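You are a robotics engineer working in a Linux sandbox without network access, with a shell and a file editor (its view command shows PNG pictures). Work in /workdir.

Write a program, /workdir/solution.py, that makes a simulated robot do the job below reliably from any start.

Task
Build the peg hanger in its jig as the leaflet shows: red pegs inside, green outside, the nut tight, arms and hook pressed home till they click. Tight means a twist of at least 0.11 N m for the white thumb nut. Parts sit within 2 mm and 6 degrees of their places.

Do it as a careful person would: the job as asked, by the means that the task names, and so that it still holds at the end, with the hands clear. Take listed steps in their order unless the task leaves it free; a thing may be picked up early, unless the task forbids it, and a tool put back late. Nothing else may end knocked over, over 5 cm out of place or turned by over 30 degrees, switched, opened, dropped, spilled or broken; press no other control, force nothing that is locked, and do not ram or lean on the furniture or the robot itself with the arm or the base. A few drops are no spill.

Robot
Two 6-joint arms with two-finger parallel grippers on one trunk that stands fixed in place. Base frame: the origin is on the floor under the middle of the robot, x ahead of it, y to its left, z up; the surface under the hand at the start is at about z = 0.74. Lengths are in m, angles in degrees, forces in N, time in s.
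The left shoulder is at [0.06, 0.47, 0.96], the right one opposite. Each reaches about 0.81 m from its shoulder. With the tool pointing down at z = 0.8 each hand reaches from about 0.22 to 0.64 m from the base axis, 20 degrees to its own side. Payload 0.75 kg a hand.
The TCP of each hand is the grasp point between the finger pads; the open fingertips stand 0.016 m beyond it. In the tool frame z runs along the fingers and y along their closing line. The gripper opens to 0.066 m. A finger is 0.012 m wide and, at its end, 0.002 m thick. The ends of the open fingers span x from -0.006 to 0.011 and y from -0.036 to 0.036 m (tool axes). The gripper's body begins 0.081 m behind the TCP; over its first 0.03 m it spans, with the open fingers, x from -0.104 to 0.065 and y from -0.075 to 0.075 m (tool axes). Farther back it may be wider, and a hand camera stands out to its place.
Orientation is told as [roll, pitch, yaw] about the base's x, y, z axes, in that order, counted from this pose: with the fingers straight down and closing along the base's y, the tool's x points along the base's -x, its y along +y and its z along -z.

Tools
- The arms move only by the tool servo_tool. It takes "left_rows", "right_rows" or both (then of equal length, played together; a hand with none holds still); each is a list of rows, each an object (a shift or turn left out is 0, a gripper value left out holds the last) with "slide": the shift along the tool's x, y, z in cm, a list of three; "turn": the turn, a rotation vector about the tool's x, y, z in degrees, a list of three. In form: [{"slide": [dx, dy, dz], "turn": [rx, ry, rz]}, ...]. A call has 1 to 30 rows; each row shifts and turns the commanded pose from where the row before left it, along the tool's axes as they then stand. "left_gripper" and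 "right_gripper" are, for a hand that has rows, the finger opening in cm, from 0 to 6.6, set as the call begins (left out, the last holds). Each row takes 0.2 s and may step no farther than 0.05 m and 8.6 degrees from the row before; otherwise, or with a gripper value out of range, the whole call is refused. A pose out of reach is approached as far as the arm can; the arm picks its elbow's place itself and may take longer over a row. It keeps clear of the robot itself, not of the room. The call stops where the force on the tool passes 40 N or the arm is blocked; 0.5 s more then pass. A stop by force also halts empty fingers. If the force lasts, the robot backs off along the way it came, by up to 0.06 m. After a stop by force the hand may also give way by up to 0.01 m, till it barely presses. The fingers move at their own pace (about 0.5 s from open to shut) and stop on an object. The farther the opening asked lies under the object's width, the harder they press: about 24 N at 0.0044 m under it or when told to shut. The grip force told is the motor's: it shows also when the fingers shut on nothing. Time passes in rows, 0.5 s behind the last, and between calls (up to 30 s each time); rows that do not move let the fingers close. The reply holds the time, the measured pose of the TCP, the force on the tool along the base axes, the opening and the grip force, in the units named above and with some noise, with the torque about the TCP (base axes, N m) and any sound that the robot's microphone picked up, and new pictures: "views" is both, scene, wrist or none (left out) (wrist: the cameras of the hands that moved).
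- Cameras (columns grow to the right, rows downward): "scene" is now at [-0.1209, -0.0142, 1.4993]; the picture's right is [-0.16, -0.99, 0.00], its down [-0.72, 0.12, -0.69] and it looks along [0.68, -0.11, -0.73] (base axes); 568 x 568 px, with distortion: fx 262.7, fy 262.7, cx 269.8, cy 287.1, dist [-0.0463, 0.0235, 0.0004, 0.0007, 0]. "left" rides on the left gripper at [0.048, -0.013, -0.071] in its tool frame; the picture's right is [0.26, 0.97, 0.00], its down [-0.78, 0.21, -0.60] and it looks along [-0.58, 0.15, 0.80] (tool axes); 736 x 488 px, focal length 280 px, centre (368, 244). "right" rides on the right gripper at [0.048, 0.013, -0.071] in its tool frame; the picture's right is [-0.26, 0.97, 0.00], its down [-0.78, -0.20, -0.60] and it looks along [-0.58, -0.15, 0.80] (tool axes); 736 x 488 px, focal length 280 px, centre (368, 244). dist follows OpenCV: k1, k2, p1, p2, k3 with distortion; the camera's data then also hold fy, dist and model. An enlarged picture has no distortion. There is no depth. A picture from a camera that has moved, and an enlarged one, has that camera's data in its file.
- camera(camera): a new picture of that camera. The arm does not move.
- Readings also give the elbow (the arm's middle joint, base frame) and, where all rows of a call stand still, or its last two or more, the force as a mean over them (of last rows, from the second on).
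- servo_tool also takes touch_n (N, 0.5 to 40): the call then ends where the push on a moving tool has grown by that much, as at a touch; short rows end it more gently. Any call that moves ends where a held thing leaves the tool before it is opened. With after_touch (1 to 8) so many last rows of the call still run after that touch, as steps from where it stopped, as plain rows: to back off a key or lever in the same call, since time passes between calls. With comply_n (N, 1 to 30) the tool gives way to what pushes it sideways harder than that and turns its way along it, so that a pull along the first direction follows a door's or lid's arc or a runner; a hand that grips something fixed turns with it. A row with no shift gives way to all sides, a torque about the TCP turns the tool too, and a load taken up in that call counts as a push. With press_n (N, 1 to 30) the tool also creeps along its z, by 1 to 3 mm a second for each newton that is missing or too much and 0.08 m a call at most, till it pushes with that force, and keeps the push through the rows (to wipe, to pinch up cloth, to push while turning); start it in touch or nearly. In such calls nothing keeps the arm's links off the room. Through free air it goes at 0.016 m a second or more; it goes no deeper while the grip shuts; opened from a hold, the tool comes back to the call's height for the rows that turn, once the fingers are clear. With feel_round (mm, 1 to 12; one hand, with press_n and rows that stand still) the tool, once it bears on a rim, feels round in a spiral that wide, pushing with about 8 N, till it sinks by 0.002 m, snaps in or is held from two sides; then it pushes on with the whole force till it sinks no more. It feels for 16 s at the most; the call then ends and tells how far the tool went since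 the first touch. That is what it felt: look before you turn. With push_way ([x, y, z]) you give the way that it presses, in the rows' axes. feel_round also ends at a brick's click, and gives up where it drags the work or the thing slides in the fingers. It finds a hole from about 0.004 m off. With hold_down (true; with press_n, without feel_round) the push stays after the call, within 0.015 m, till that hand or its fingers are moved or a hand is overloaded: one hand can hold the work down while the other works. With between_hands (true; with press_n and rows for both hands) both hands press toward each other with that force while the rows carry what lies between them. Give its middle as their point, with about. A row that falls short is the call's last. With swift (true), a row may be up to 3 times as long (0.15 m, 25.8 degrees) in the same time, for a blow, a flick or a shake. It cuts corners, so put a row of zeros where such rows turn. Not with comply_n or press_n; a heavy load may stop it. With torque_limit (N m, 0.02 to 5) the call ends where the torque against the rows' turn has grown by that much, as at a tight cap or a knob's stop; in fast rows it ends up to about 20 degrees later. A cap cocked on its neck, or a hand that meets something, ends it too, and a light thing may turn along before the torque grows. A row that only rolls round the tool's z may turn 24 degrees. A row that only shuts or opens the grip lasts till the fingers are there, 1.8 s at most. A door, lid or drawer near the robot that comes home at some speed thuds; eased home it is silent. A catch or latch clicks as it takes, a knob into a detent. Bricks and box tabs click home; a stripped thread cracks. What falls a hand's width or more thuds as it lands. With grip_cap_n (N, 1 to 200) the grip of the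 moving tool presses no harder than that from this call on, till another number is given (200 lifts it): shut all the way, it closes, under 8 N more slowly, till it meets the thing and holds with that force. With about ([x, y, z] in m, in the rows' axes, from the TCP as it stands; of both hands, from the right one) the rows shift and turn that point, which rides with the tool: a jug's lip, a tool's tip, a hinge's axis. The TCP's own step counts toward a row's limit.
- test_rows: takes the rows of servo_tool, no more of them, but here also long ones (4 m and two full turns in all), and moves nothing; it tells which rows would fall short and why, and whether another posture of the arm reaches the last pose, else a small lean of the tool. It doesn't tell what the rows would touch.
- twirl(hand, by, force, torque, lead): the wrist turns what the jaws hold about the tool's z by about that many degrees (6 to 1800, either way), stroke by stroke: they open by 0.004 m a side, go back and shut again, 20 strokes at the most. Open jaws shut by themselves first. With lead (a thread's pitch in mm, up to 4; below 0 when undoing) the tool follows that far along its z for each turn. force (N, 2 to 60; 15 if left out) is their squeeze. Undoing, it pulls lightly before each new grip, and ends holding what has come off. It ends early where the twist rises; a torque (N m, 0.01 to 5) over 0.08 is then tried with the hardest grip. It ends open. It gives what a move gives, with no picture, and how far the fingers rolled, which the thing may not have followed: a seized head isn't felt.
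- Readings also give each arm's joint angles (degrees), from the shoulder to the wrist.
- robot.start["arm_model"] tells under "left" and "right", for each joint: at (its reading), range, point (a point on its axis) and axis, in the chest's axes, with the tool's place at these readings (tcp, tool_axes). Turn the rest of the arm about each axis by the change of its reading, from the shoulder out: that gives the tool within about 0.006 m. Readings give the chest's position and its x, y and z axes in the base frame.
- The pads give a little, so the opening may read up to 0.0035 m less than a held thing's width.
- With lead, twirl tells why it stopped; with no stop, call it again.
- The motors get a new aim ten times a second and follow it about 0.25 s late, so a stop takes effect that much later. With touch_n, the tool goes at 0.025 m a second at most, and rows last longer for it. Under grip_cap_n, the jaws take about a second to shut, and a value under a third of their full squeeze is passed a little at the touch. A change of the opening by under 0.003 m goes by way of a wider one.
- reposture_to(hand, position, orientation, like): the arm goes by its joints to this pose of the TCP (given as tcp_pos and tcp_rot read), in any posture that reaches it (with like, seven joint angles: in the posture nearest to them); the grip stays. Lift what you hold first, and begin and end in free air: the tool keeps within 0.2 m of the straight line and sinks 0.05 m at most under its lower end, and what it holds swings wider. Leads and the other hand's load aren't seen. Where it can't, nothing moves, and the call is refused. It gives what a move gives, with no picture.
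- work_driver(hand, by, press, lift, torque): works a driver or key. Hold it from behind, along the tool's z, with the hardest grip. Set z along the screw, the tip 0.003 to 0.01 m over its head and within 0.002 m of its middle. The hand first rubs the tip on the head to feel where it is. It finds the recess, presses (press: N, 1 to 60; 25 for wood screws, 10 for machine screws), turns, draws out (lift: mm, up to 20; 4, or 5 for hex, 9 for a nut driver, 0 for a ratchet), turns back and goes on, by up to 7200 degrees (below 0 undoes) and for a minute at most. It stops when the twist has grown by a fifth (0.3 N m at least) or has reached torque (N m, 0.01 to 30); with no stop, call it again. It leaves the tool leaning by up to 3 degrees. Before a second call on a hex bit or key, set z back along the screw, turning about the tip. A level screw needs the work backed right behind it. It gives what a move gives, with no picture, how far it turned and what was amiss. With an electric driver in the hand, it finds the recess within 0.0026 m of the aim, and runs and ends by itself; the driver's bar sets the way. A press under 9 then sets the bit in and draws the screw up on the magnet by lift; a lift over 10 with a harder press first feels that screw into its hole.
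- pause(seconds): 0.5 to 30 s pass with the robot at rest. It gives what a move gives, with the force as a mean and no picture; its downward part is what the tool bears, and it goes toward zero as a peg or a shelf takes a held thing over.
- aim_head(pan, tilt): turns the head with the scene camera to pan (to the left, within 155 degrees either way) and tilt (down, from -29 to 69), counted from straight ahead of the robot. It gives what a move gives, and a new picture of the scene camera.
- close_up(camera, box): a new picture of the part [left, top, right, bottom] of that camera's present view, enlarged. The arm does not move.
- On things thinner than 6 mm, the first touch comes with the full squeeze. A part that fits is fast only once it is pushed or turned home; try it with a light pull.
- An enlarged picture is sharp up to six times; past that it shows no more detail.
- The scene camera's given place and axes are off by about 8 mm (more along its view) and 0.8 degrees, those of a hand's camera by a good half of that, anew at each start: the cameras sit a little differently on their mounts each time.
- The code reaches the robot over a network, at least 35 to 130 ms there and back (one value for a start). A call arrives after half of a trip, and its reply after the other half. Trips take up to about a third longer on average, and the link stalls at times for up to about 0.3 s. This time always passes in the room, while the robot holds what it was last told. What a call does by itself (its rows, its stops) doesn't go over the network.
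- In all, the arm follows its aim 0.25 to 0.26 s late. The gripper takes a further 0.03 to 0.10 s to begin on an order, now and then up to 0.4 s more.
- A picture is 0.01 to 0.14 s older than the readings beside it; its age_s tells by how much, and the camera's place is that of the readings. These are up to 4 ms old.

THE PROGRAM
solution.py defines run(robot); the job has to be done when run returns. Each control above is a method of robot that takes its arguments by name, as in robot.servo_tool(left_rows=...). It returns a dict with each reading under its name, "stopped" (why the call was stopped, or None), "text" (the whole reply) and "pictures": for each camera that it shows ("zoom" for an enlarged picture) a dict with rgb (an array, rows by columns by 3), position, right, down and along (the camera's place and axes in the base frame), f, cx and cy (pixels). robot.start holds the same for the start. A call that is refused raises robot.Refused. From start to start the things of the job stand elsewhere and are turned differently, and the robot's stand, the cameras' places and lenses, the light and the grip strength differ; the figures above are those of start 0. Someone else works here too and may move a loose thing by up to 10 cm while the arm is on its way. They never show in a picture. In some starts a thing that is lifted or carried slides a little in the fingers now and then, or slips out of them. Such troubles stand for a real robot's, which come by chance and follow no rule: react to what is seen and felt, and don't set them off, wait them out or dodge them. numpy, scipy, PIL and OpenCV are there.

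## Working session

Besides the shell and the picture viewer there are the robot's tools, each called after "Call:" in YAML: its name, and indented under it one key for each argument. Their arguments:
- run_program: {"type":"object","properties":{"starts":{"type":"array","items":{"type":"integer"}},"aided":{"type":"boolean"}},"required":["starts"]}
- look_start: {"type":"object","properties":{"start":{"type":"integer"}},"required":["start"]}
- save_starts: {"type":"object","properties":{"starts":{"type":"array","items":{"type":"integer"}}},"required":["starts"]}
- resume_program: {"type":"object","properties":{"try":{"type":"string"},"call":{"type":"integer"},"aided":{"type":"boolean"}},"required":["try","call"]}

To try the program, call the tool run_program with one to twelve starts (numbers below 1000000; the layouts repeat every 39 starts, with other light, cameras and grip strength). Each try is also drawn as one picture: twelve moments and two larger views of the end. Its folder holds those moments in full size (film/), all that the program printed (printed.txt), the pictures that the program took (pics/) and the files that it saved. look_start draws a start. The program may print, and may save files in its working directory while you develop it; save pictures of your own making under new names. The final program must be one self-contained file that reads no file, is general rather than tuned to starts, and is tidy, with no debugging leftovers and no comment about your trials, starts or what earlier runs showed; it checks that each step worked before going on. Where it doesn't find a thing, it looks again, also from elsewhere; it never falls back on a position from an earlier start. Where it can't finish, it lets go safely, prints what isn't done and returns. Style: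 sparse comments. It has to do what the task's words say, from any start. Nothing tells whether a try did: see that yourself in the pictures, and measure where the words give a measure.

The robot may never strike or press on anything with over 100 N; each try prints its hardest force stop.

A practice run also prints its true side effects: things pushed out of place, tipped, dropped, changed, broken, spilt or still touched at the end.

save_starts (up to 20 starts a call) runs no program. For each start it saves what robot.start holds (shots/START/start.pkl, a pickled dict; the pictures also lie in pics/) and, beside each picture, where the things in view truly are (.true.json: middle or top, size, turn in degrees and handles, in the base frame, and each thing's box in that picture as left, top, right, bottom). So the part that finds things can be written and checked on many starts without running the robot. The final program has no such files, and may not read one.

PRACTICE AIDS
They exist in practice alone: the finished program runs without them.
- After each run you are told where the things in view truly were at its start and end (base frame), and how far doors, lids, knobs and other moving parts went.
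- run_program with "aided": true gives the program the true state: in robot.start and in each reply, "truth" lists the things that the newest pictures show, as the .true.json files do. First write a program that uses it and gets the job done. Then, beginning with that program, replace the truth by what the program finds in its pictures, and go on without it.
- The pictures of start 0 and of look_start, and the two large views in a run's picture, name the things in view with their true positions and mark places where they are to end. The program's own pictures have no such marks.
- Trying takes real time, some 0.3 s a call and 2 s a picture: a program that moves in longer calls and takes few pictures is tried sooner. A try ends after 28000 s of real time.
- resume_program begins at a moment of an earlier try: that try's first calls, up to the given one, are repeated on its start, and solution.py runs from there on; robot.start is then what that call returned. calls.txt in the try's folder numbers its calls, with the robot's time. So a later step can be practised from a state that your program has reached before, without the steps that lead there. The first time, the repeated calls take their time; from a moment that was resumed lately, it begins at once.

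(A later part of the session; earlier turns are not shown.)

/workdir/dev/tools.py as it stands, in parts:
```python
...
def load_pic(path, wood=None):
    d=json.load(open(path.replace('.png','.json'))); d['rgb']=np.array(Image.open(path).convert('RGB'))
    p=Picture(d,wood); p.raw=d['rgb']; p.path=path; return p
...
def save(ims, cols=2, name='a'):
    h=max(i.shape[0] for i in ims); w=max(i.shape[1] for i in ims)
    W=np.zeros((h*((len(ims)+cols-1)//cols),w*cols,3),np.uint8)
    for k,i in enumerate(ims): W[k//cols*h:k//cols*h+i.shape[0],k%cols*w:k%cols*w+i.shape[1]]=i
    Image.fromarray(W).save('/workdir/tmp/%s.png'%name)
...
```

```bash
cd /workdir; cat dev/exp0.py; cat dev/ba.py; cat dev/g_hub.py dev/g_board.py; cat dev/an2.py
```

```text
import pickle, time
import numpy as np
from scipy.spatial.transform import Rotation as Rot
R0 = np.diag([-1., 1., -1.])
def mat(R, p):
    T = np.eye(4); T[:3,:3] = R; T[:3,3] = p; return T
def rpy(r): return Rot.from_euler('xyz', r, degrees=True).as_matrix() @ R0
def pose(p, yaw=0, pitch=0, roll=0): return mat(rpy([roll, pitch, yaw]), p)
LOG = []
class Bot:
    def __init__(s, robot):
        s.r = robot; s.last = robot.start; s.n = 0
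        s.cmd = {h: s.meas(h) for h in ('left','right')}
    def meas(s, h): return mat(rpy(s.last[h+'_tcp_rot']), s.last[h+'_tcp_pos'])
    def call(s, name, **kw):
        t = time.time()
        r = getattr(s.r, name)(**kw); s.n += 1
        if 'left_tcp_pos' in r: s.last = r
        LOG.append(dict(n=s.n, name=name, kw=kw, wall=time.time()-t, cmd={h: T.copy() for h, T in s.cmd.items()}, reply={k: (v if k != 'pictures' else {c: {a: b for a, b in p.items() if a != 'rgb'} for c, p in v.items()}) for k, v in r.items()}))
        return r
    def rows(s, A, B, step=0.04, ang=7, still=0):
        w = Rot.from_matrix(A[:3,:3].T @ B[:3,:3]).as_rotvec(); d = B[:3,3]-A[:3,3]
        n = int(max(1, np.ceil(np.linalg.norm(d)/step), np.ceil(np.degrees(np.linalg.norm(w))/ang)))
        out = []
        for i in range(n):
            R = A[:3,:3] @ Rot.from_rotvec(w*i/n).as_matrix()
            out.append(dict(slide=(R.T @ d/n*100).tolist(), turn=np.degrees(w/n).tolist()))
        return out + [dict(slide=[0,0,0], turn=[0,0,0])]*still
    def go(s, h, T, grip=None, step=0.04, ang=7, still=0, say=True, **kw):
        rows = s.rows(s.cmd[h], T, step, ang, still); s.cmd[h] = T.copy()
        if grip is not None: kw[h+'_gripper'] = grip*100
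        for i in range(0, len(rows), 30):
            r = s.call('servo_tool', **{h+'_rows': rows[i:i+30]}, **kw)
        if say: s.say(h)
        return r
    def say(s, h):
        M = s.meas(h); T = s.cmd[h]; r = s.last
        print(s.n, h, 't', r['time'], 'pos', np.round(M[:3,3],4), 'err mm', np.round((M[:3,3]-T[:3,3])*1e3,1), 'deg', np.round(np.degrees(Rot.from_matrix(M[:3,:3]@T[:3,:3].T).as_rotvec()),1), 'F', r[h+'_ft_force'], 'q', r[h+'_joint angles'], 'w', r[h+'_width'], r['stopped'], 'wall %.2f' % LOG[-1]['wall'])
    def look(s, cam, p=None, half=100):
        if p is None: r = s.call('camera', camera=cam); s.pic = r['pictures'][cam]; print(s.n, 'camera', cam, 'wall %.2f' % LOG[-1]['wall']); return r
        c = s.pic; d = np.array(p)-c['position']; z = d @ c['along']
        u = c['cx']+c['f']*(d@c['right'])/z; v = c['cy']+c['f']*(d@c['down'])/z
        H, W = c['rgb'].shape[:2]; hv = half*H/W
        u = min(max(u, half), W-half); v = min(max(v, hv), H-hv)
        r = s.call('close_up', camera=cam, box=[int(u-half), int(v-hv), int(u+half), int(v+hv)]); print(s.n, 'zoom', cam, r['text'], 'wall %.2f' % LOG[-1]['wall']); return r
def run(robot):
    b = Bot(robot)
    try: main(b)
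    finally: pickle.dump(LOG, open('log.pkl','wb'))
for f in ('p1_geom','p2_vision','tools'): exec(open('/workdir/dev/%s.py'%f).read())
def bundle(pics, build, D, free, sched, cams=None, fixcam=False, sig=3.0, verbose=True):
    """build(D, pic) -> [(mesh, world pose, colour)]; fits camera poses and the dimensions in `free`"""
    D=dict(D); D0=dict(D)
    for reach,usefree in sched:
        fr=free if usefree else []
        cache={}
        def B(D,key,p):
            k=(key,getattr(p,'group',0))
            if k not in cache: cache[k]=build(D,p)
            return cache[k]
        n=len(fr)+6*len(pics); rows=[]
        for k,p in enumerate(pics):
            base=B(D,None,p); C=inv(p.cam)
            scene=[(m,C@T,c) for m,T,c in base]
            E=Edges(p,scene,range(len(scene)),4); E.search(p,reach); S=E.slopes(p)
            J=np.zeros((len(S),n))
            if not fixcam: J[:,len(fr)+6*k:len(fr)+6*k+6]=-np.c_[S,np.cross(E.points,S)]
            for j,name in enumerate(fr):
                alt=B({**D,name:D[name]+0.01},name,p)
                for i,(m,T,c) in enumerate(alt):
                    s=E.item==i
                    if not s.any(): continue
                    e=m.points[m.edges[E.edge[s]]]; P=carry(C@T,e[:,0]+E.along[s,None]*(e[:,1]-e[:,0]))
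                    J[s,j]=((P-E.points[s])*S[s]).sum(1)/0.01
            rows.append((E,J))
        x=np.zeros(n); pr=np.r_[np.full(len(fr),1/sig**2),np.tile([1/0.02**2]*3+[1/0.1**2]*3,len(pics))]*10
        x0=np.r_[[D0[a]-D[a] for a in fr],np.zeros(6*len(pics))]
        for width in np.geomspace(reach,max(1.0,reach/5),5):
            H=np.diag(pr); g=pr*x0; stats=[]
            for E,J in rows:
                off,sc=E.match(J@x,width); r=off-J@x; w=sc/(1+(r/width)**2)**2
                H=H+J.T@(J*w[:,None]); g=g+J.T@(w*off); stats.append(np.mean((abs(r)<1.2)&(sc>0.2)))
            x=np.linalg.solve(H,g)
        for j,name in enumerate(fr): D[name]+=x[j]
        for k,p in enumerate(pics):
            d=x[len(fr)+6*k:][:6]; p.cam=p.cam@pose(d[:3],rot(d[3:]))
    if verbose:
        sd=np.sqrt(np.diag(np.linalg.inv(H)))
        print('inliers',np.array(stats)); print({a:(round(float(D[a]),2),round(float(sd[j]),2)) for j,a in enumerate(fr)})
        for p in pics: d=gap(p.cam,p.told); print(p.path[-12:],d[:3]*1e3,d[3:]/DEG)
    return D
def coarse(p, items, colours):
    C=inv(p.cam); d=shift_to_mask(p,[(m,C@T,c) for m,T,c in items],colours)
    p.cam=p.cam@pose(turn=rot([d[1]/p.f,-d[0]/p.f,0]))
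def show(pics, build, D, name='a', cols=2, scale=1):
    save([overlay(p,[(m,inv(p.cam)@T,c) for m,T,c in build(D,p)],scale=scale) for p in pics],cols,name)
exec(open('ba.py').read())
R='/workdir/runs/003_start0/pics/'
wood=load_pic(R+'049_right.png').wood; print(wood)
pics=[load_pic(R+n+'_zoom.png',wood) for n in ('050','054','057','061')]
def build(D,p):
    g=type('g',(),D)
    sock=lathe([(g.so,g.zb),(g.so,0),(g.sc,0),(g.si,-g.cd),(g.si,g.zb)],(g.sr,0),True,4)
    hub=Mesh(lathe([(33,g.za),(33,g.zb)],n=40),*[spun(sock,a) for a in (0,90,180,270)],lathe([(g.r,g.zb),(g.r,g.zt-g.tc),(g.rt,g.zt)]))
    blk=Mesh(box(-g.b,g.b,-g.b,g.b,g.zk,g.zk2))
    T=flat([0.555,-0.15,0.879-g.zt*MM])
    return [(hub,T,PURPLE),(blk,T,WOOD)]
D=dict(so=9.8,sc=7.8,si=6.5,cd=1.5,sr=19.8,zb=-12,za=-15,r=5,zt=59,tc=2.5,rt=3.3,b=30,zk=-28,zk2=-15.1)
for p in pics: p.cam=p.told.copy(); coarse(p,build(D,p),[PURPLE])
D=bundle(pics,build,D,list(D),[(30,0),(20,0),(15,1),(12,1),(8,1),(6,1),(4,1),(4,1)])
show(pics,build,D); save([classview(p)[::2,::2] for p in pics],4,'b')
wide=[load_pic(R+n+'_right.png',wood) for n in ('049','053','056','060')]
for a,b in zip(wide,pics): a.cam=b.cam.copy()
pickle.dump({p.path:p.cam for p in wide+pics},open('cams.pkl','wb'))
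def back(p,uv,z):
    d=p.cam[:3,:3]@p.rays(np.array([uv],float))[0]; o=p.cam[:3,3]; return (o+d*(z-o[2])/d[2]-[0.555,-0.15,0.831])*1e3
p=wide[0]
for uv in ((231,30),(335,276)): print('base',back(p,uv,0.755))
for uv in ((393,4),(436,302),(464,298),(619,147)): print('post',back(p,uv,0.831))
def build2(D,p):
    g=type('g',(),D)
    post=box(g.p0,g.p1,-g.pw,g.pw,g.z1,g.pz)
    return build(D,p)+[(Mesh(box(-g.bx,g.bx,-g.bx,g.bx,-91,g.z1),box(-g.w,g.w,-g.w,g.w,g.z1,g.zk),*[spun(post,a) for a in (0,90,180,270)]),flat([0.555,-0.15,0.831]),WOOD)]
D.update(p0=96,p1=104,pw=12,z1=-79,pz=0,bx=120,w=29.8)
allp=wide+pics[2:]
D=bundle(allp,build2,D,['p0','p1','pw','z1','pz','bx','w'],[(12,1),(8,1),(6,1),(4,1),(4,1)],fixcam=True,sig=10)
show([wide[0],wide[1],wide[3],pics[3]],build2,D)
exec(open('ba.py').read())
R='/workdir/runs/003_start0/pics/'
wood=load_pic(R+'071_left.png').wood; print(wood)
names=dict(z72='072_zoom',z75='075_zoom',z76='076_zoom',z79='079_zoom',z84='084_zoom',w71='071_left',w74='074_left',w78='078_left',w83='083_left')
P={k:load_pic(R+n+'.png',wood) for k,n in names.items()}
def build(D,p):
    g=type('g',(),D)
    ring=lambda x: lathe([(g.ro,0),(g.ro,g.h),(g.rc,g.h),(g.ri,g.h-g.cd),(g.ri,0)],(x,0),True)
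    arm=Mesh(box(g.x0,g.r1-9.2,-g.w,g.w,0,g.h),box(g.r1+9.2,g.r2-9.2,-g.w,g.w,0,g.h),ring(g.r1),ring(g.r2),lathe([(g.t,-g.tl),(g.t,0)],n=4))
    disc=Mesh(lathe([(g.dh,0),(g.dr,0),(g.dr,g.d1),(g.dr2,g.d2),(g.dh,g.d3)],closed=True,n=40))
    nut=Mesh(lathe([(g.nh,0),(g.nr,0),(g.nr,g.nz),(g.nh,g.nz)],closed=True))
    a=np.radians(np.linspace(g.a0,g.a1,22))
    path=[(0,g.k2-1),(0,g.k3),(g.k4x,g.k4z)]+list(zip(g.hx+g.hr*np.cos(a),g.hz+g.hr*np.sin(a)))
    hook=Mesh(lathe([(g.kr,0),(g.kr,g.k1),(g.kr2,g.k2)]),tube(path,g.tr))
    board=Mesh(box(-g.bx,g.bx,-g.by,g.by,-9,0),box(g.s0,g.s1,-g.sy,g.sy,0,g.sz),*[lathe([(g.fo,0),(g.fo,g.fz),(g.fi,g.fz),(g.fi,0)],(g.ax,y),True,4) for y in (-90,-30,30,90)])
    B=flat([0.579,0.1596,0.749],-1*DEG)
    return [(arm,B@flat([g.ax*MM,y*MM,(21-g.h)*MM]),WHITE) for y in (-90,-30,30,90)]+[(disc,B@flat([-.08,.08,0]),PURPLE),(nut,B@flat([-.08,0,0]),WHITE),(hook,B@flat([-.08,-.08,0],-90*DEG),PURPLE),(board,B,WOOD)]
D=dict(ro=11.5,h=9,rc=9,ri=7.7,cd=1.3,x0=-6,r1=52,r2=104,w=6,t=6.1,tl=12,dh=6.6,dr=27,d1=9,dr2=24,d2=10.5,d3=11,nh=6.5,nr=13.2,nz=13,a0=-55,a1=200,k1=22,k2=28,k3=36,k4x=3,k4z=43,hx=0,hz=66,hr=24,kr=10,kr2=4,tr=3.2,bx=125,by=130,s0=57.5,s1=65.5,sy=120,sz=12,fo=10.5,fi=7.5,fz=5,ax=-16.5)
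wide=[P[k] for k in ('w71','w74','w78','w83')]
for p in wide: p.cam=p.told.copy(); coarse(p,build(D,p),[PURPLE,WHITE])
bundle(wide,build,D,[],[(10,0),(8,0),(5,0)])
for z,w in (('z72','w71'),('z75','w74'),('z76','w74'),('z79','w78'),('z84','w83')): P[z].cam=P[w].cam.copy()
pics=list(P.values())
free=[k for k in D if k not in ('tl','a0','a1','dr2')]
D=bundle(pics,build,D,free,[(15,1),(12,1),(8,1),(6,1),(6,1),(4,1),(4,1)],sig=1.5)
pickle.dump(({p.path:p.cam for p in pics},D),open('cams2.pkl','wb'))
show([P[k] for k in ('z72','z75','z76','z79','z84','w74')],build,D); save([classview(p)[::2,::2] for p in pics],3,'b')
exec(open('ba.py').read())
import sys,os
from kin import Chain,rpy,J
def hubmesh():
    sock=lathe([(10.4,-12.5),(10.4,0),(7.9,0),(6.7,-1.4),(6.7,-12.5)],(20,0),True,4)
    hub=Mesh(lathe([(33,-15.4),(33,-12.5)],n=40),*[spun(sock,a) for a in (0,90,180,270)],lathe([(5.9,-12.5),(5.9,45.5),(4.45,48)]))
    post=box(94,102,-11.7,11.7,-74.5,-1)
    jig=Mesh(box(-30,30,-30,30,-31,-16.1),*[spun(post,a) for a in (0,90,180,270)],hiding=[box(-29.7,29.7,-29.7,29.7,-75,-31)])
    T=flat([0.555,-0.15,0.831]); return [(hub,T,PURPLE),(jig,T,WOOD)]
HUB=hubmesh(); build=lambda D,p: HUB
def pics_of(run):
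    L=pickle.load(open(run+'/log.pkl','rb')); F=sorted(f for f in glob.glob(run+'/pics/*.png') if not os.path.basename(f).startswith('000'))
    k=0; last=None
    for e in L:
        if e['name']=='servo_tool': last=e
        if e['reply'].get('pictures'): e['file']=F[k]; k+=1; e['move']=last
    return L
if __name__=='__main__':
  for run in sys.argv[1:]:
    L=pics_of(run); out=[]; corr=np.eye(4); wood=None
    for e in L:
        tag=e.get('tag','')
        if not(tag.startswith('tour') or tag.startswith('j')): continue
        p=load_pic(e['file'],wood if tag!='tour' else None); wood=p.wood; p.cam=p.told@corr
        if tag=='tour':
            coarse(p,HUB,[PURPLE]); bundle([p],build,{},[],[(8,0),(6,0),(4,0)],verbose=False)
        else: bundle([p],build,{},[],[(12,0),(6,0),(4,0)],verbose=False)
        corr=inv(p.told)@p.cam
        E=Edges(p,[(m,inv(p.cam)@T,c) for m,T,c in HUB],[0]); E.search(p,4); off,sc=E.match(np.zeros(len(E.item)),1)
        out.append(dict(tag=tag,told=p.told,cam=p.cam,reply=e['reply'] if 'right_tcp_pos' in e['reply'] else None,move=e['move'],inl=np.mean((abs(off)<1.2)&(sc>0.2))))
    pickle.dump(out,open(run+'/poses.pkl','wb'))
    for o in out:
        if o['tag']=='tourz': d=gap(o['cam'],o['told']); print(d[:3]*1e3,d[3:]/DEG,'%.2f'%o['inl'],o['move']['reply']['right_joint angles'], o['reply'] is not None)
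```

View /workdir/start0/pics/000_scene.png

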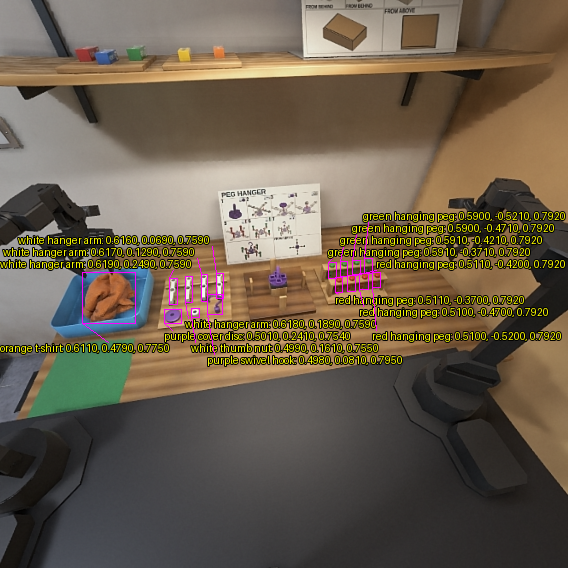

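```bash
cd /workdir; ls runs/* | head -60; ls runs/004_start1/pics | head -80 | tr '\n' ' '; cat dev/e2.py; cat dev/an3.py dev/an4.py; cat dev/mont.py; cat shots/0/pics/000_scene.true.json | head -c 3000
```

```text
runs/002_start0:
calls.txt
film
film.png
pics
printed.txt
solution.py

runs/003_start0:
calls.txt
film
film.png
log.pkl
pics
printed.txt
solution.py

runs/004_start1:
calls.txt
film
film.png
log.pkl
pics
poses.pkl
printed.txt
solution.py

runs/004_start12:
calls.txt
film
film.png
log.pkl
pics
poses.pkl
printed.txt
solution.py

runs/004_start15:
calls.txt
film
film.png
log.pkl
pics
poses.pkl
printed.txt
solution.py

runs/004_start7:
calls.txt
film
film.png
log.pkl
pics
poses.pkl
printed.txt
solution.py
000_left.json 000_left.png 000_right.json 000_right.png 000_scene.json 000_scene.png 006_right.json 006_right.png 007_zoom.json 007_zoom.png 009_right.json 009_right.png 010_zoom.json 010_zoom.png 012_right.json 012_right.png 014_zoom.json 014_zoom.png 016_right.json 016_right.png 017_zoom.json 017_zoom.png 019_right.json 019_right.png 020_zoom.json 020_zoom.png 024_right.json 024_right.png 025_zoom.json 025_zoom.png 027_right.json 027_right.png 028_zoom.json 028_zoom.png 031_right.json 031_right.png 032_zoom.json 032_zoom.png 034_right.json 034_right.png 035_zoom.json 035_zoom.png 038_right.json 038_right.png 039_zoom.json 039_zoom.png 041_right.json 041_right.png 042_zoom.json 042_zoom.png 045_right.json 045_right.png 046_zoom.json 046_zoom.png 048_right.json 048_right.png 049_zoom.json 049_zoom.png 052_right.json 052_right.png 053_zoom.json 053_zoom.png 055_right.json 055_right.png 056_zoom.json 056_zoom.png 058_right.json 058_right.png 059_zoom.json 059_zoom.png 062_zoom.json 062_zoom.png 064_zoom.json 064_zoom.png 066_zoom.json 066_zoom.png 068_zoom.json 068_zoom.png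 070_zoom.json 070_zoom.png def main(b):
    C=Chain(b.r.start['arm_model']['right'],b.r.start['chest position'])
    q0=lambda: np.radians(np.array(b.last['right_joint angles'])[J])
    def P(tag): LOG[-1]['tag']=tag
    b.go('left', pose([0.36,0.25,0.97], yaw=0))
    b.go('right', pose([0.40,-0.25,1.0], yaw=0))
    b.go('right', pose([0.36,-0.25,0.85], yaw=90))
    for w in (0.066,0.045,0.025,0.012,0.0):
        b.go('right', b.cmd['right'], grip=w, still=3); b.look('right'); P('finger')
        b.call('close_up',camera='right',box=[208,110,528,322]); P('finger')
    b.go('right', pose([0.40,-0.25,1.0], yaw=0), grip=0.066)
    hub=[0.555,-0.15,0.83]
    for p,yaw,pitch in (([0.51,-0.17,0.94],0,0),([0.57,-0.15,0.94],0,-20),([0.55,-0.12,0.94],90,-20),([0.52,-0.16,0.94],150,0),([0.50,-0.15,0.94],180,0),([0.51,-0.2,0.94],90,0),([0.54,-0.2,0.94],-60,0),([0.45,-0.2,0.92],30,-25),([0.43,-0.1,0.97],0,-10),([0.45,-0.28,0.95],50,-10),([0.52,-0.17,0.93],20,-10)):
        b.go('right', pose(p,yaw,pitch), still=2); b.look('right'); P('tour'); b.look('right',hub,130); P('tourz')
    q=C.ik(b.cmd['right'],q0())
    for j,d in enumerate((0.25,0.3,0.4,0.5,0.4,0.4)):
        for s in [1]*5+[-1]*10+[1]*5:
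            q[j]+=np.radians(s*d); b.go('right',C.fk(q),say=False); b.look('right',hub,130); P('j%d'%j)
    b.go('right', pose([0.36,-0.12,0.97], yaw=0), grip=0.02)
    b.go('left', pose([0.36,0.07,0.99], yaw=-90, pitch=-60)); b.look('left'); b.look('left',[0.36,-0.12,1.03],170); P('body')
    b.go('right', pose([0.36,-0.12,0.97], yaw=90)); b.look('left'); b.look('left',[0.36,-0.12,1.03],170); P('body')
exec(open('p1_geom.py').read())
import pickle,sys
from kin import Chain,rpy,J,mat
from scipy.optimize import least_squares
from plot import *
np.set_printoptions(precision=2,suppress=True,linewidth=200)
ims=[]
for k,s in enumerate((1,7,12,15)):
    O=pickle.load(open('../runs/004_start%d/poses.pkl'%s,'rb')); S=pickle.load(open('../shots/%d/start.pkl'%s,'rb'))
    C=Chain(S['arm_model']['right'],S['chest position'])
    tcp=lambda o: mat(rpy(o['move']['reply']['right_tcp_rot']),o['move']['reply']['right_tcp_pos'])
    Ms=[inv(tcp(o))@o['told'] for o in O if o['tag'].startswith('j')]
    M=pose(np.mean([m[:3,3] for m in Ms],0),Rotation.from_matrix([m[:3,:3] for m in Ms]).mean().as_matrix())
    if k==0: print(np.round(M,5).tolist())
    for o in O:
        q=np.radians(np.array(o['move']['reply']['right_joint angles'])[J])
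        o['q']=C.ik(o['told']@inv(M),q); o['qc']=C.ik(o['move']['cmd']['right'],q)
    T=[o for o in O if o['tag']=='tourz' and o['inl']>0.75]
    def res(x):
        return np.concatenate([gap(o['cam'],nudge(C.fk(o['q']+x[:6])@nudge(M,x[6:12]),np.r_[x[12:15],0,0,0]))*[1e3,1e3,1e3,300,300,300] for o in T]+[x[:6]/0.05,x[6:9]/0.004,x[9:12]/0.008,x[12:]/0.001])
    x=least_squares(res,np.zeros(15)).x
    print(s,'off',x[:6]/DEG,'mount',x[6:9]*1e3,x[9:12]/DEG,'base',x[12:]*1e3,'rms',np.sqrt((res(x)[:-15].reshape(-1,6)**2).mean(0))*[1,1,1,.19,.19,.19])
    Mt=nudge(M,x[6:12])
    for j in range(6):
        A=[o for o in O if o['tag']=='j%d'%j]
        qt=np.array([C.ik(o['cam']@inv(Mt),o['q']) for o in A])/DEG; q=np.array([o['q'] for o in A])/DEG; qc=np.array([o['qc'] for o in A])/DEG
        ims.append(plot([qc[:,j]-qc[0,j],q[:,j]-qc[0,j],qt[:,j]-x[j]/DEG-qc[0,j]],'start %d j%d'%(s,j+1)))
sheet(ims,6)
exec(open('p1_geom.py').read())
import pickle,sys
from kin import Chain,rpy,J,mat
from plot import *
np.set_printoptions(precision=2,suppress=True,linewidth=200)
M=np.array([[-0.25592, -0.77553, -0.57711, 0.04785], [0.9667, -0.20556, -0.15245, 0.01273], [-0.0004, -0.59691, 0.80231, -0.06996], [0.0, 0.0, 0.0, 1.0]])
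ims=[]
for s in (1,7):
    O=[o for o in pickle.load(open('../runs/004_start%d/poses.pkl'%s,'rb')) if o['tag'][0]=='j']; S=pickle.load(open('../shots/%d/start.pkl'%s,'rb'))
    C=Chain(S['arm_model']['right'],S['chest position'])
    q=[];qc=[];qr=[];P=[]
    for o in O:
        q0=np.radians(np.array(o['move']['reply']['right_joint angles'])[J]); qr.append(q0)
        q.append(C.ik(o['told']@inv(M),q0)); qc.append(C.ik(o['move']['cmd']['right'],q0))
        P.append((o['told']@inv(M))[:3,3]-o['move']['reply']['right_tcp_pos'])
    q,qc,qr=(np.array(a)/DEG for a in (q,qc,qr)); print('drift after reply mm',np.std(P,0)*1e3,np.abs(P).max(0)*1e3)
    for j in range(6): ims.append(plot([qc[:,j]-qc[0,j],q[:,j]-qc[0,j]],'start %d j%d'%(s,j+1),w=800,h=150))
sheet([ims[i//2+6*(i%2)] for i in range(12)],2)
import sys
from PIL import Image, ImageDraw
def mont(files, cols=2, out='/workdir/tmp/a.png', w=None):
    ims=[Image.open(f).convert('RGB') for f in files]
    if w: ims=[m.resize((w,int(m.height*w/m.width)),Image.LANCZOS) for m in ims]
    cw=max(m.width for m in ims); ch=max(m.height for m in ims)
    W=Image.new('RGB',(cw*cols,ch*((len(ims)+cols-1)//cols)))
    for i,(m,f) in enumerate(zip(ims,files)):
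        ImageDraw.Draw(m).text((3,3),f.split('/')[-1],fill=(255,255,0))
        W.paste(m,((i%cols)*cw,(i//cols)*ch))
    W.save(out)
if __name__=='__main__':
    out,cols,w=sys.argv[1],int(sys.argv[2]),int(sys.argv[3])
    mont(sys.argv[4:],cols,'/workdir/tmp/'+out+'.png',w or None)
{"time_s": 0.0, "things": [{"name": "white hanger arm", "centre": [0.619, 0.249, 0.759], "size": [0.122, 0.023, 0.021], "yaw": -1.0, "tilt": 0, "foot_top_z": [0.749, 0.77], "box": [169, 278, 177, 304]}, {"name": "red hanging peg", "centre": [0.511, -0.37, 0.792], "size": [0.022, 0.022, 0.07], "yaw": -91.0, "tilt": 0, "foot_top_z": [0.757, 0.827], "box": [335, 277, 342, 292]}, {"name": "green hanging peg", "centre": [0.591, -0.371, 0.792], "size": [0.022, 0.022, 0.07], "yaw": -91.0, "tilt": 0, "foot_top_z": [0.757, 0.827], "box": [328, 262, 336, 278]}, {"name": "white hanger arm", "centre": [0.618, 0.189, 0.759], "size": [0.122, 0.023, 0.021], "yaw": -1.0, "tilt": 0, "foot_top_z": [0.749, 0.77], "box": [185, 276, 192, 302]}, {"name": "red hanging peg", "centre": [0.511, -0.42, 0.792], "size": [0.022, 0.022, 0.07], "yaw": -91.0, "tilt": 0, "foot_top_z": [0.757, 0.827], "box": [347, 275, 355, 291]}, {"name": "green hanging peg", "centre": [0.591, -0.421, 0.792], "size": [0.022, 0.022, 0.07], "yaw": -91.0, "tilt": 0, "foot_top_z": [0.757, 0.827], "box": [340, 261, 347, 276]}, {"name": "white hanger arm", "centre": [0.617, 0.129, 0.759], "size": [0.122, 0.023, 0.021], "yaw": -1.0, "tilt": 0, "foot_top_z": [0.749, 0.77], "box": [201, 274, 207, 301]}, {"name": "red hanging peg", "centre": [0.51, -0.47, 0.792], "size": [0.022, 0.022, 0.07], "yaw": -91.0, "tilt": 0, "foot_top_z": [0.757, 0.827], "box": [359, 273, 368, 289]}, {"name": "green hanging peg", "centre": [0.59, -0.471, 0.792], "size": [0.022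, 0.022, 0.07], "yaw": -91.0, "tilt": 0, "foot_top_z": [0.757, 0.827], "box": [352, 260, 360, 274]}, {"name": "white hanger arm", "centre": [0.616, 0.069, 0.759], "size": [0.122, 0.023, 0.021], "yaw": -1.0, "tilt": 0, "foot_top_z": [0.749, 0.77], "box": [216, 273, 223, 298]}, {"name": "red hanging peg", "centre": [0.51, -0.52, 0.792], "size": [0.022, 0.022, 0.07], "yaw": -91.0, "tilt": 0, "foot_top_z": [0.757, 0.827], "box": [372, 272, 380, 287]}, {"name": "green hanging peg", "centre": [0.59, -0.521, 0.792], "size": [0.022, 0.022, 0.07], "yaw": -91.0, "tilt": 0, "foot_top_z": [0.757, 0.827], "box": [364, 258, 372, 273]}, {"name": "purple cover disc", "centre": [0.501, 0.241, 0.754], "size": [0.054, 0.054, 0.011], "yaw": 89.0, "tilt": 0, "foot_top_z": [0.749, 0.76], "box": [164, 309, 181, 323]}, {"name": "white thumb nut", "centre": [0.499, 0.161, 0.755], "size": [0.027, 0.027, 0.013], "yaw": 89.0, "tilt": 0, "foot_top_z": [0.749, 0.762], "box": [191, 308, 199, 317]}, {"name": "purple swivel hook", "centre": [0.498, 0.081, 0.795], "size": [0.054, 0.02, 0.093], "yaw": -91.0, "tilt": 0, "foot_top_z": [0.749, 0.842], "box": [207, 294, 222, 314]}, {"name": "orange t-shirt", "centre": [0.611, 0.479, 0.775], "corners": [[0.497, 0.503, 0.747], [0.575, 0.382, 0.761], [0.723, 0.47, 0.793], [0.585, 0.578, 0.757]], "top_z": 0.841, "own_corners": [[0.583, 0.445, 0.746], [0.594, 0.503, 0.745], [0.579, 0.565, 0.745], [0.648, 0.431, 0.745]], "lies_open": 0.2, "neck": [0.627
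```

```bash
cd /workdir; R=runs/004_start1/pics; python3 dev/mont.py a 3 640 $R/006_right.png $R/009_right.png $R/012_right.png $R/016_right.png $R/019_right.png $R/017_zoom.png; ls runs/003_start0/pics | grep png | tr '\n' ' '; ls runs/002_start0/pics | grep png | tr '\n' ' '; ls runs/004_start1/pics | grep png | tail -5
```

```text
000_left.png 000_right.png 000_scene.png 049_right.png 050_zoom.png 053_right.png 054_zoom.png 056_right.png 057_zoom.png 060_right.png 061_zoom.png 063_right.png 064_zoom.png 066_right.png 067_zoom.png 071_left.png 072_zoom.png 074_left.png 075_zoom.png 076_zoom.png 078_left.png 079_zoom.png 083_left.png 084_zoom.png 087_left.png 089_left.png 090_right.png 091_scene.png 092_zoom.png 000_left.png 000_right.png 000_scene.png 001_zoom.png 002_zoom.png 003_zoom.png 004_zoom.png 005_zoom.png 006_zoom.png 007_zoom.png 008_zoom.png 317_zoom.png
321_left.png
322_zoom.png
324_left.png
325_zoom.png
```

View /workdir/tmp/a.png

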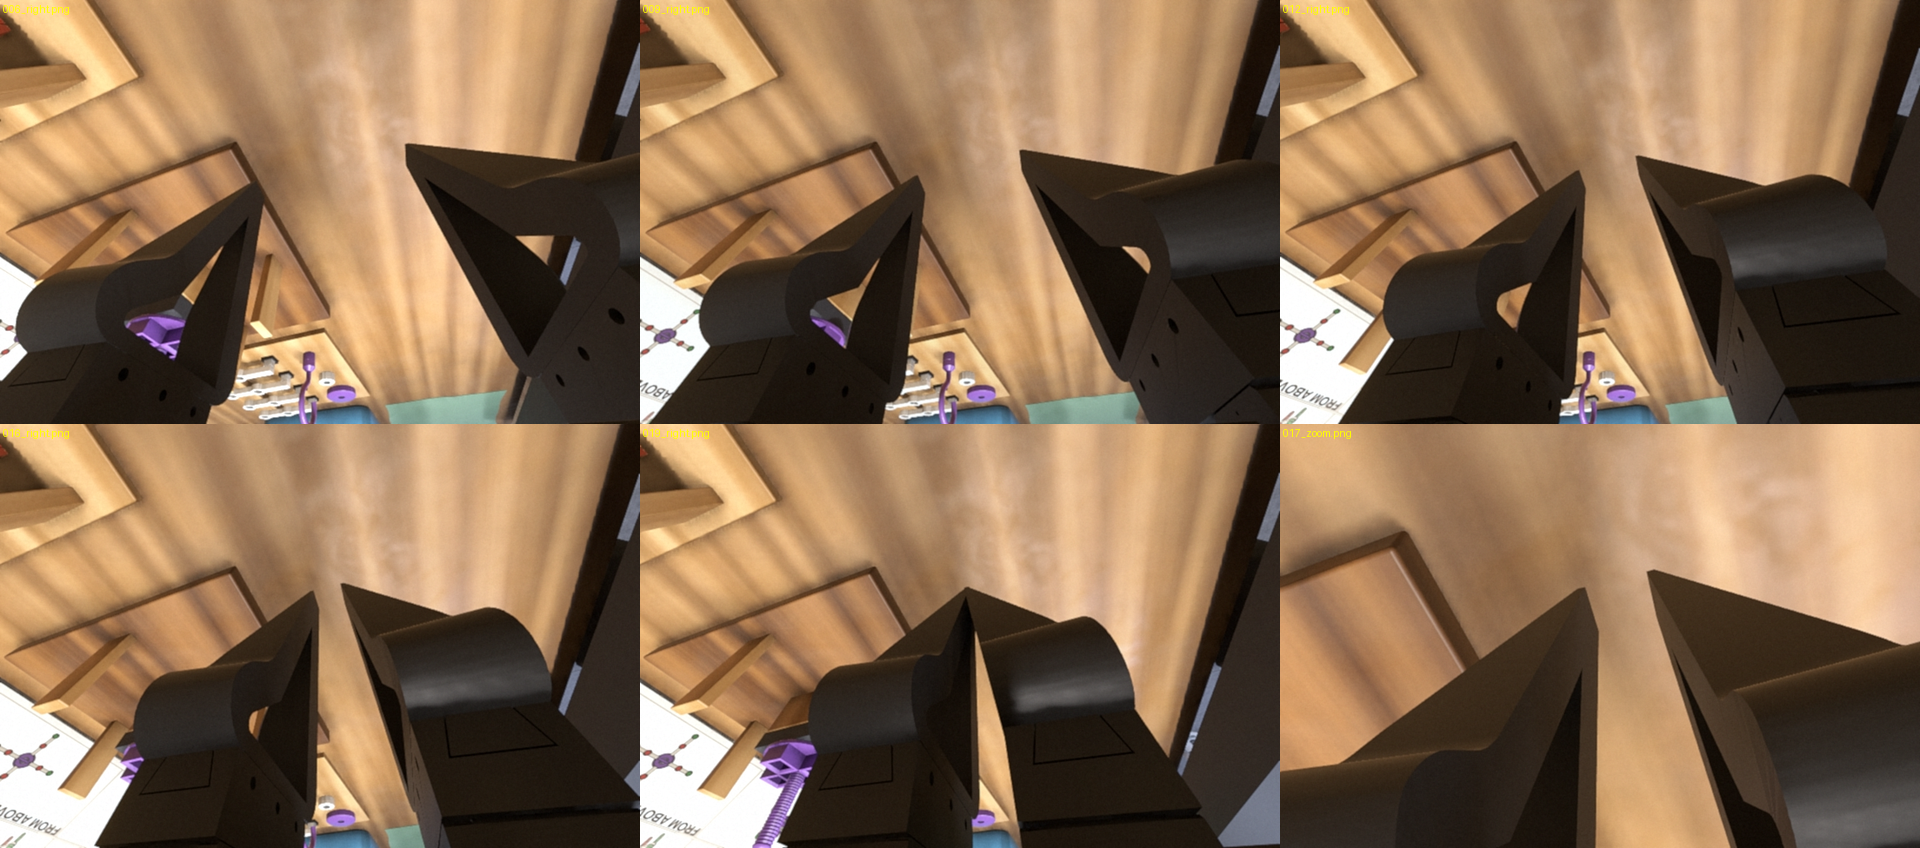

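```bash
cd /workdir; R=runs/004_start7/pics; ls $R | grep png | tail -4; F=$(ls $R/*zoom.png | tail -2); python3 dev/mont.py a 2 900 $F runs/003_start0/pics/064_zoom.png runs/003_start0/pics/067_zoom.png
```

```text
321_left.png
322_zoom.png
324_left.png
325_zoom.png
```

View /workdir/tmp/a.png

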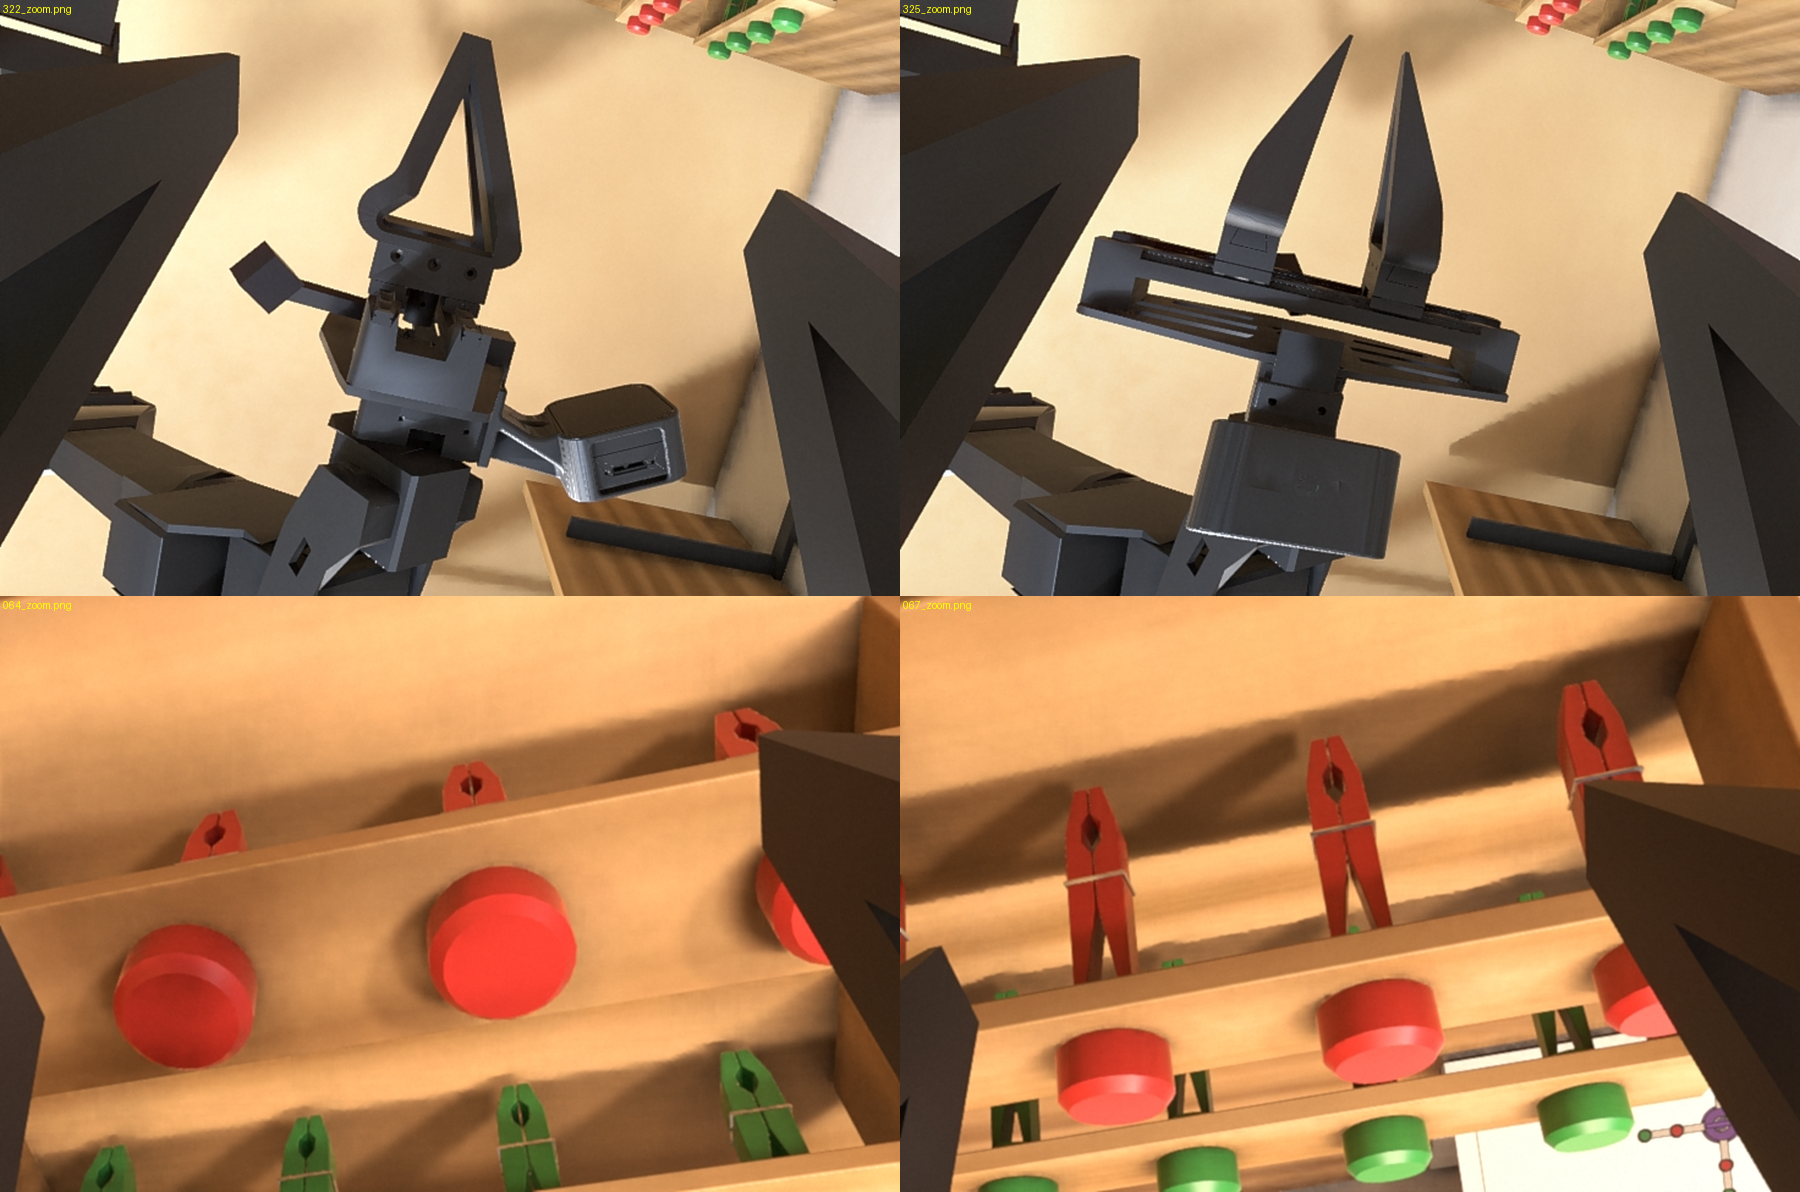

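```bash
cd /workdir/dev; cat plot.py; python3 an4.py; ls -t ../tmp
```

```text
import cv2, numpy as np
def plot(series, title='', w=270, h=220, grid=0.5, xs=None):
    im=np.full((h,w,3),255,np.uint8); lo=min(np.min(s) for s in series); hi=max(np.max(s) for s in series)+1e-9
    Y=lambda v:int(h-8-(v-lo)/(hi-lo)*(h-26))
    for g in np.arange(np.ceil(lo/grid)*grid,hi,grid): cv2.line(im,(0,Y(g)),(w,Y(g)),(215,215,215)); cv2.putText(im,'%g'%round(g,4),(0,Y(g)),0,0.3,(90,90,90))
    for s,c in zip(series,((0,0,0),(255,0,0),(0,0,255),(0,160,0),(200,0,200),(0,160,200))):
        P=np.array([(22+i*(w-28)//max(1,len(s)-1),Y(v)) for i,v in enumerate(s)],np.int32); cv2.polylines(im,[P],False,c,1,cv2.LINE_AA)
        for p in P: cv2.circle(im,tuple(map(int,p)),2,c,-1)
    cv2.putText(im,title,(30,12),0,0.4,(0,0,0)); return im
def sheet(ims,cols,name='a'):
    ims=ims+[ims[0]*0]*(-len(ims)%cols); cv2.imwrite('/workdir/tmp/%s.png'%name,np.vstack([np.hstack(ims[i:i+cols]) for i in range(0,len(ims),cols)]))
drift after reply mm [0.17 0.17 0.23] [0.59 0.49 1.24]
drift after reply mm [0.18 0.19 0.16] [0.8  1.13 0.54]
a.png
b.png
c.png
```

View /workdir/tmp/a.png

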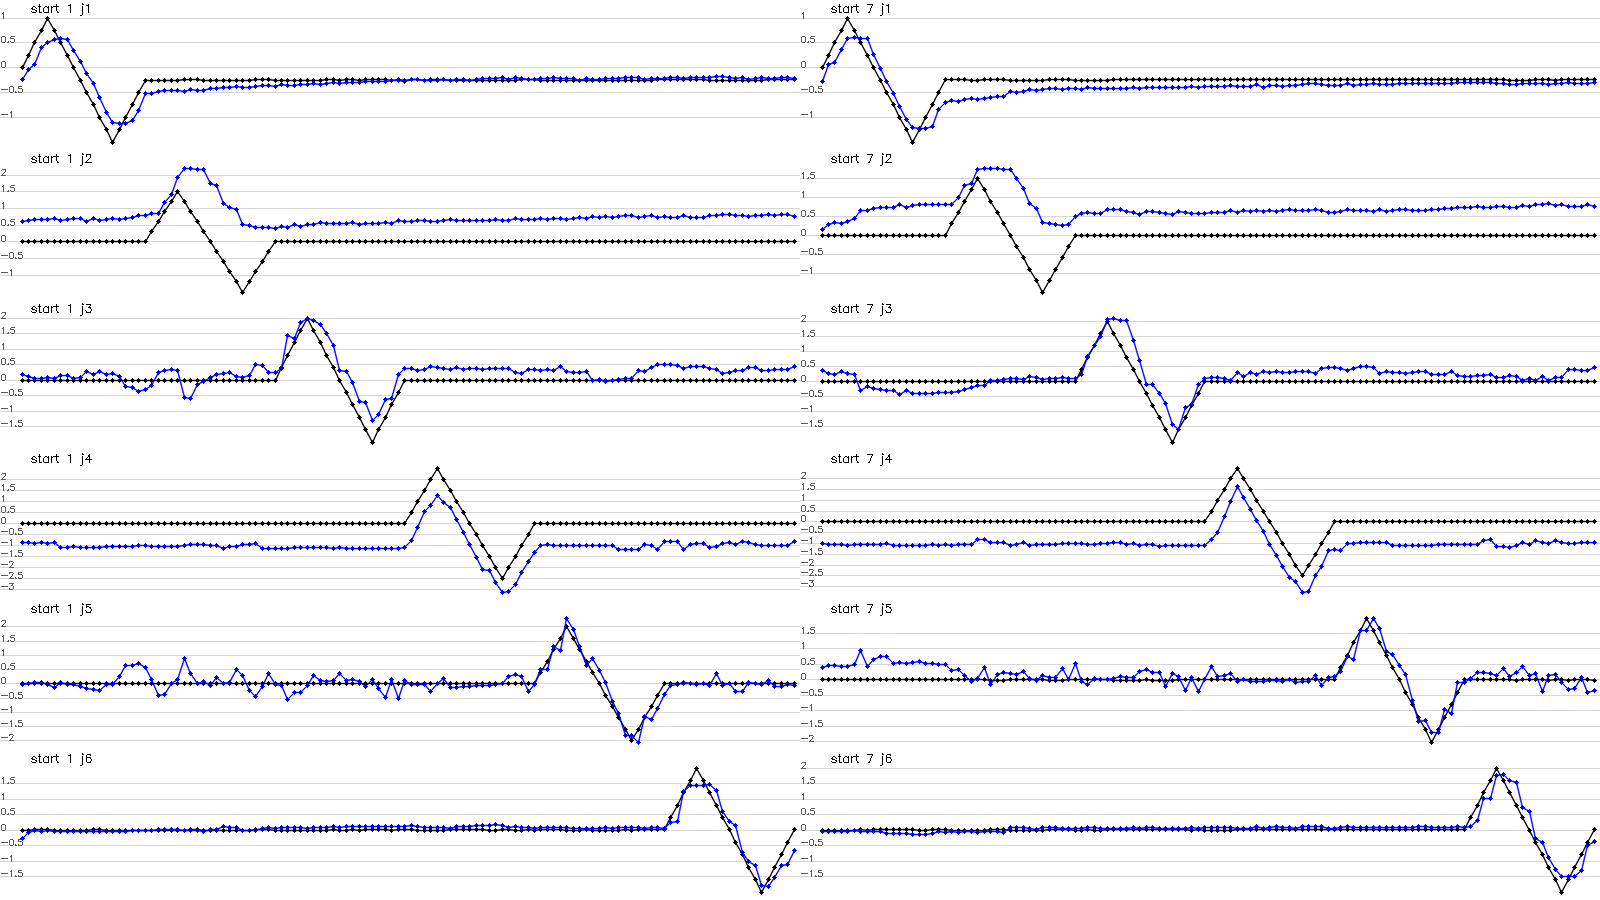

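```bash
cd /workdir/dev; cat > v1.py <<'E'
exec(open('ba.py').read())
ims=[]
for s in (1,7,12,15):
    for n in ('007','017'):
        p=load_pic('../runs/004_start%d/pics/%s_zoom.png'%(s,n)); ims.append(cv2.resize((255*(p.raw/255)**0.6).astype(np.uint8),None,fx=0.65,fy=0.65,interpolation=cv2.INTER_AREA))
save(ims[::2]+ims[1::2],4)
print(p.size,p.f,p.centre)
E
python3 v1.py; cat ../runs/004_start1/pics/007_zoom.json; cat ../runs/004_start1/pics/006_right.json
```

```text
[736 488] 643.7 [368.  308.4]
{"position": [0.3505, -0.3016, 0.9217], "right": [-0.9642, 0.265, -0.014], "down": [0.2067, 0.7827, 0.5871], "along": [0.1665, 0.5631, -0.8094], "f": 643.7, "cx": 368.0, "cy": 308.4, "age_s": 0.026}{"position": [0.3505, -0.3016, 0.9217], "right": [-0.9642, 0.2651, -0.0141], "down": [0.2067, 0.7827, 0.5871], "along": [0.1666, 0.5631, -0.8094], "f": 279.9, "cx": 368.0, "cy": 244.0, "age_s": 0.046}
```

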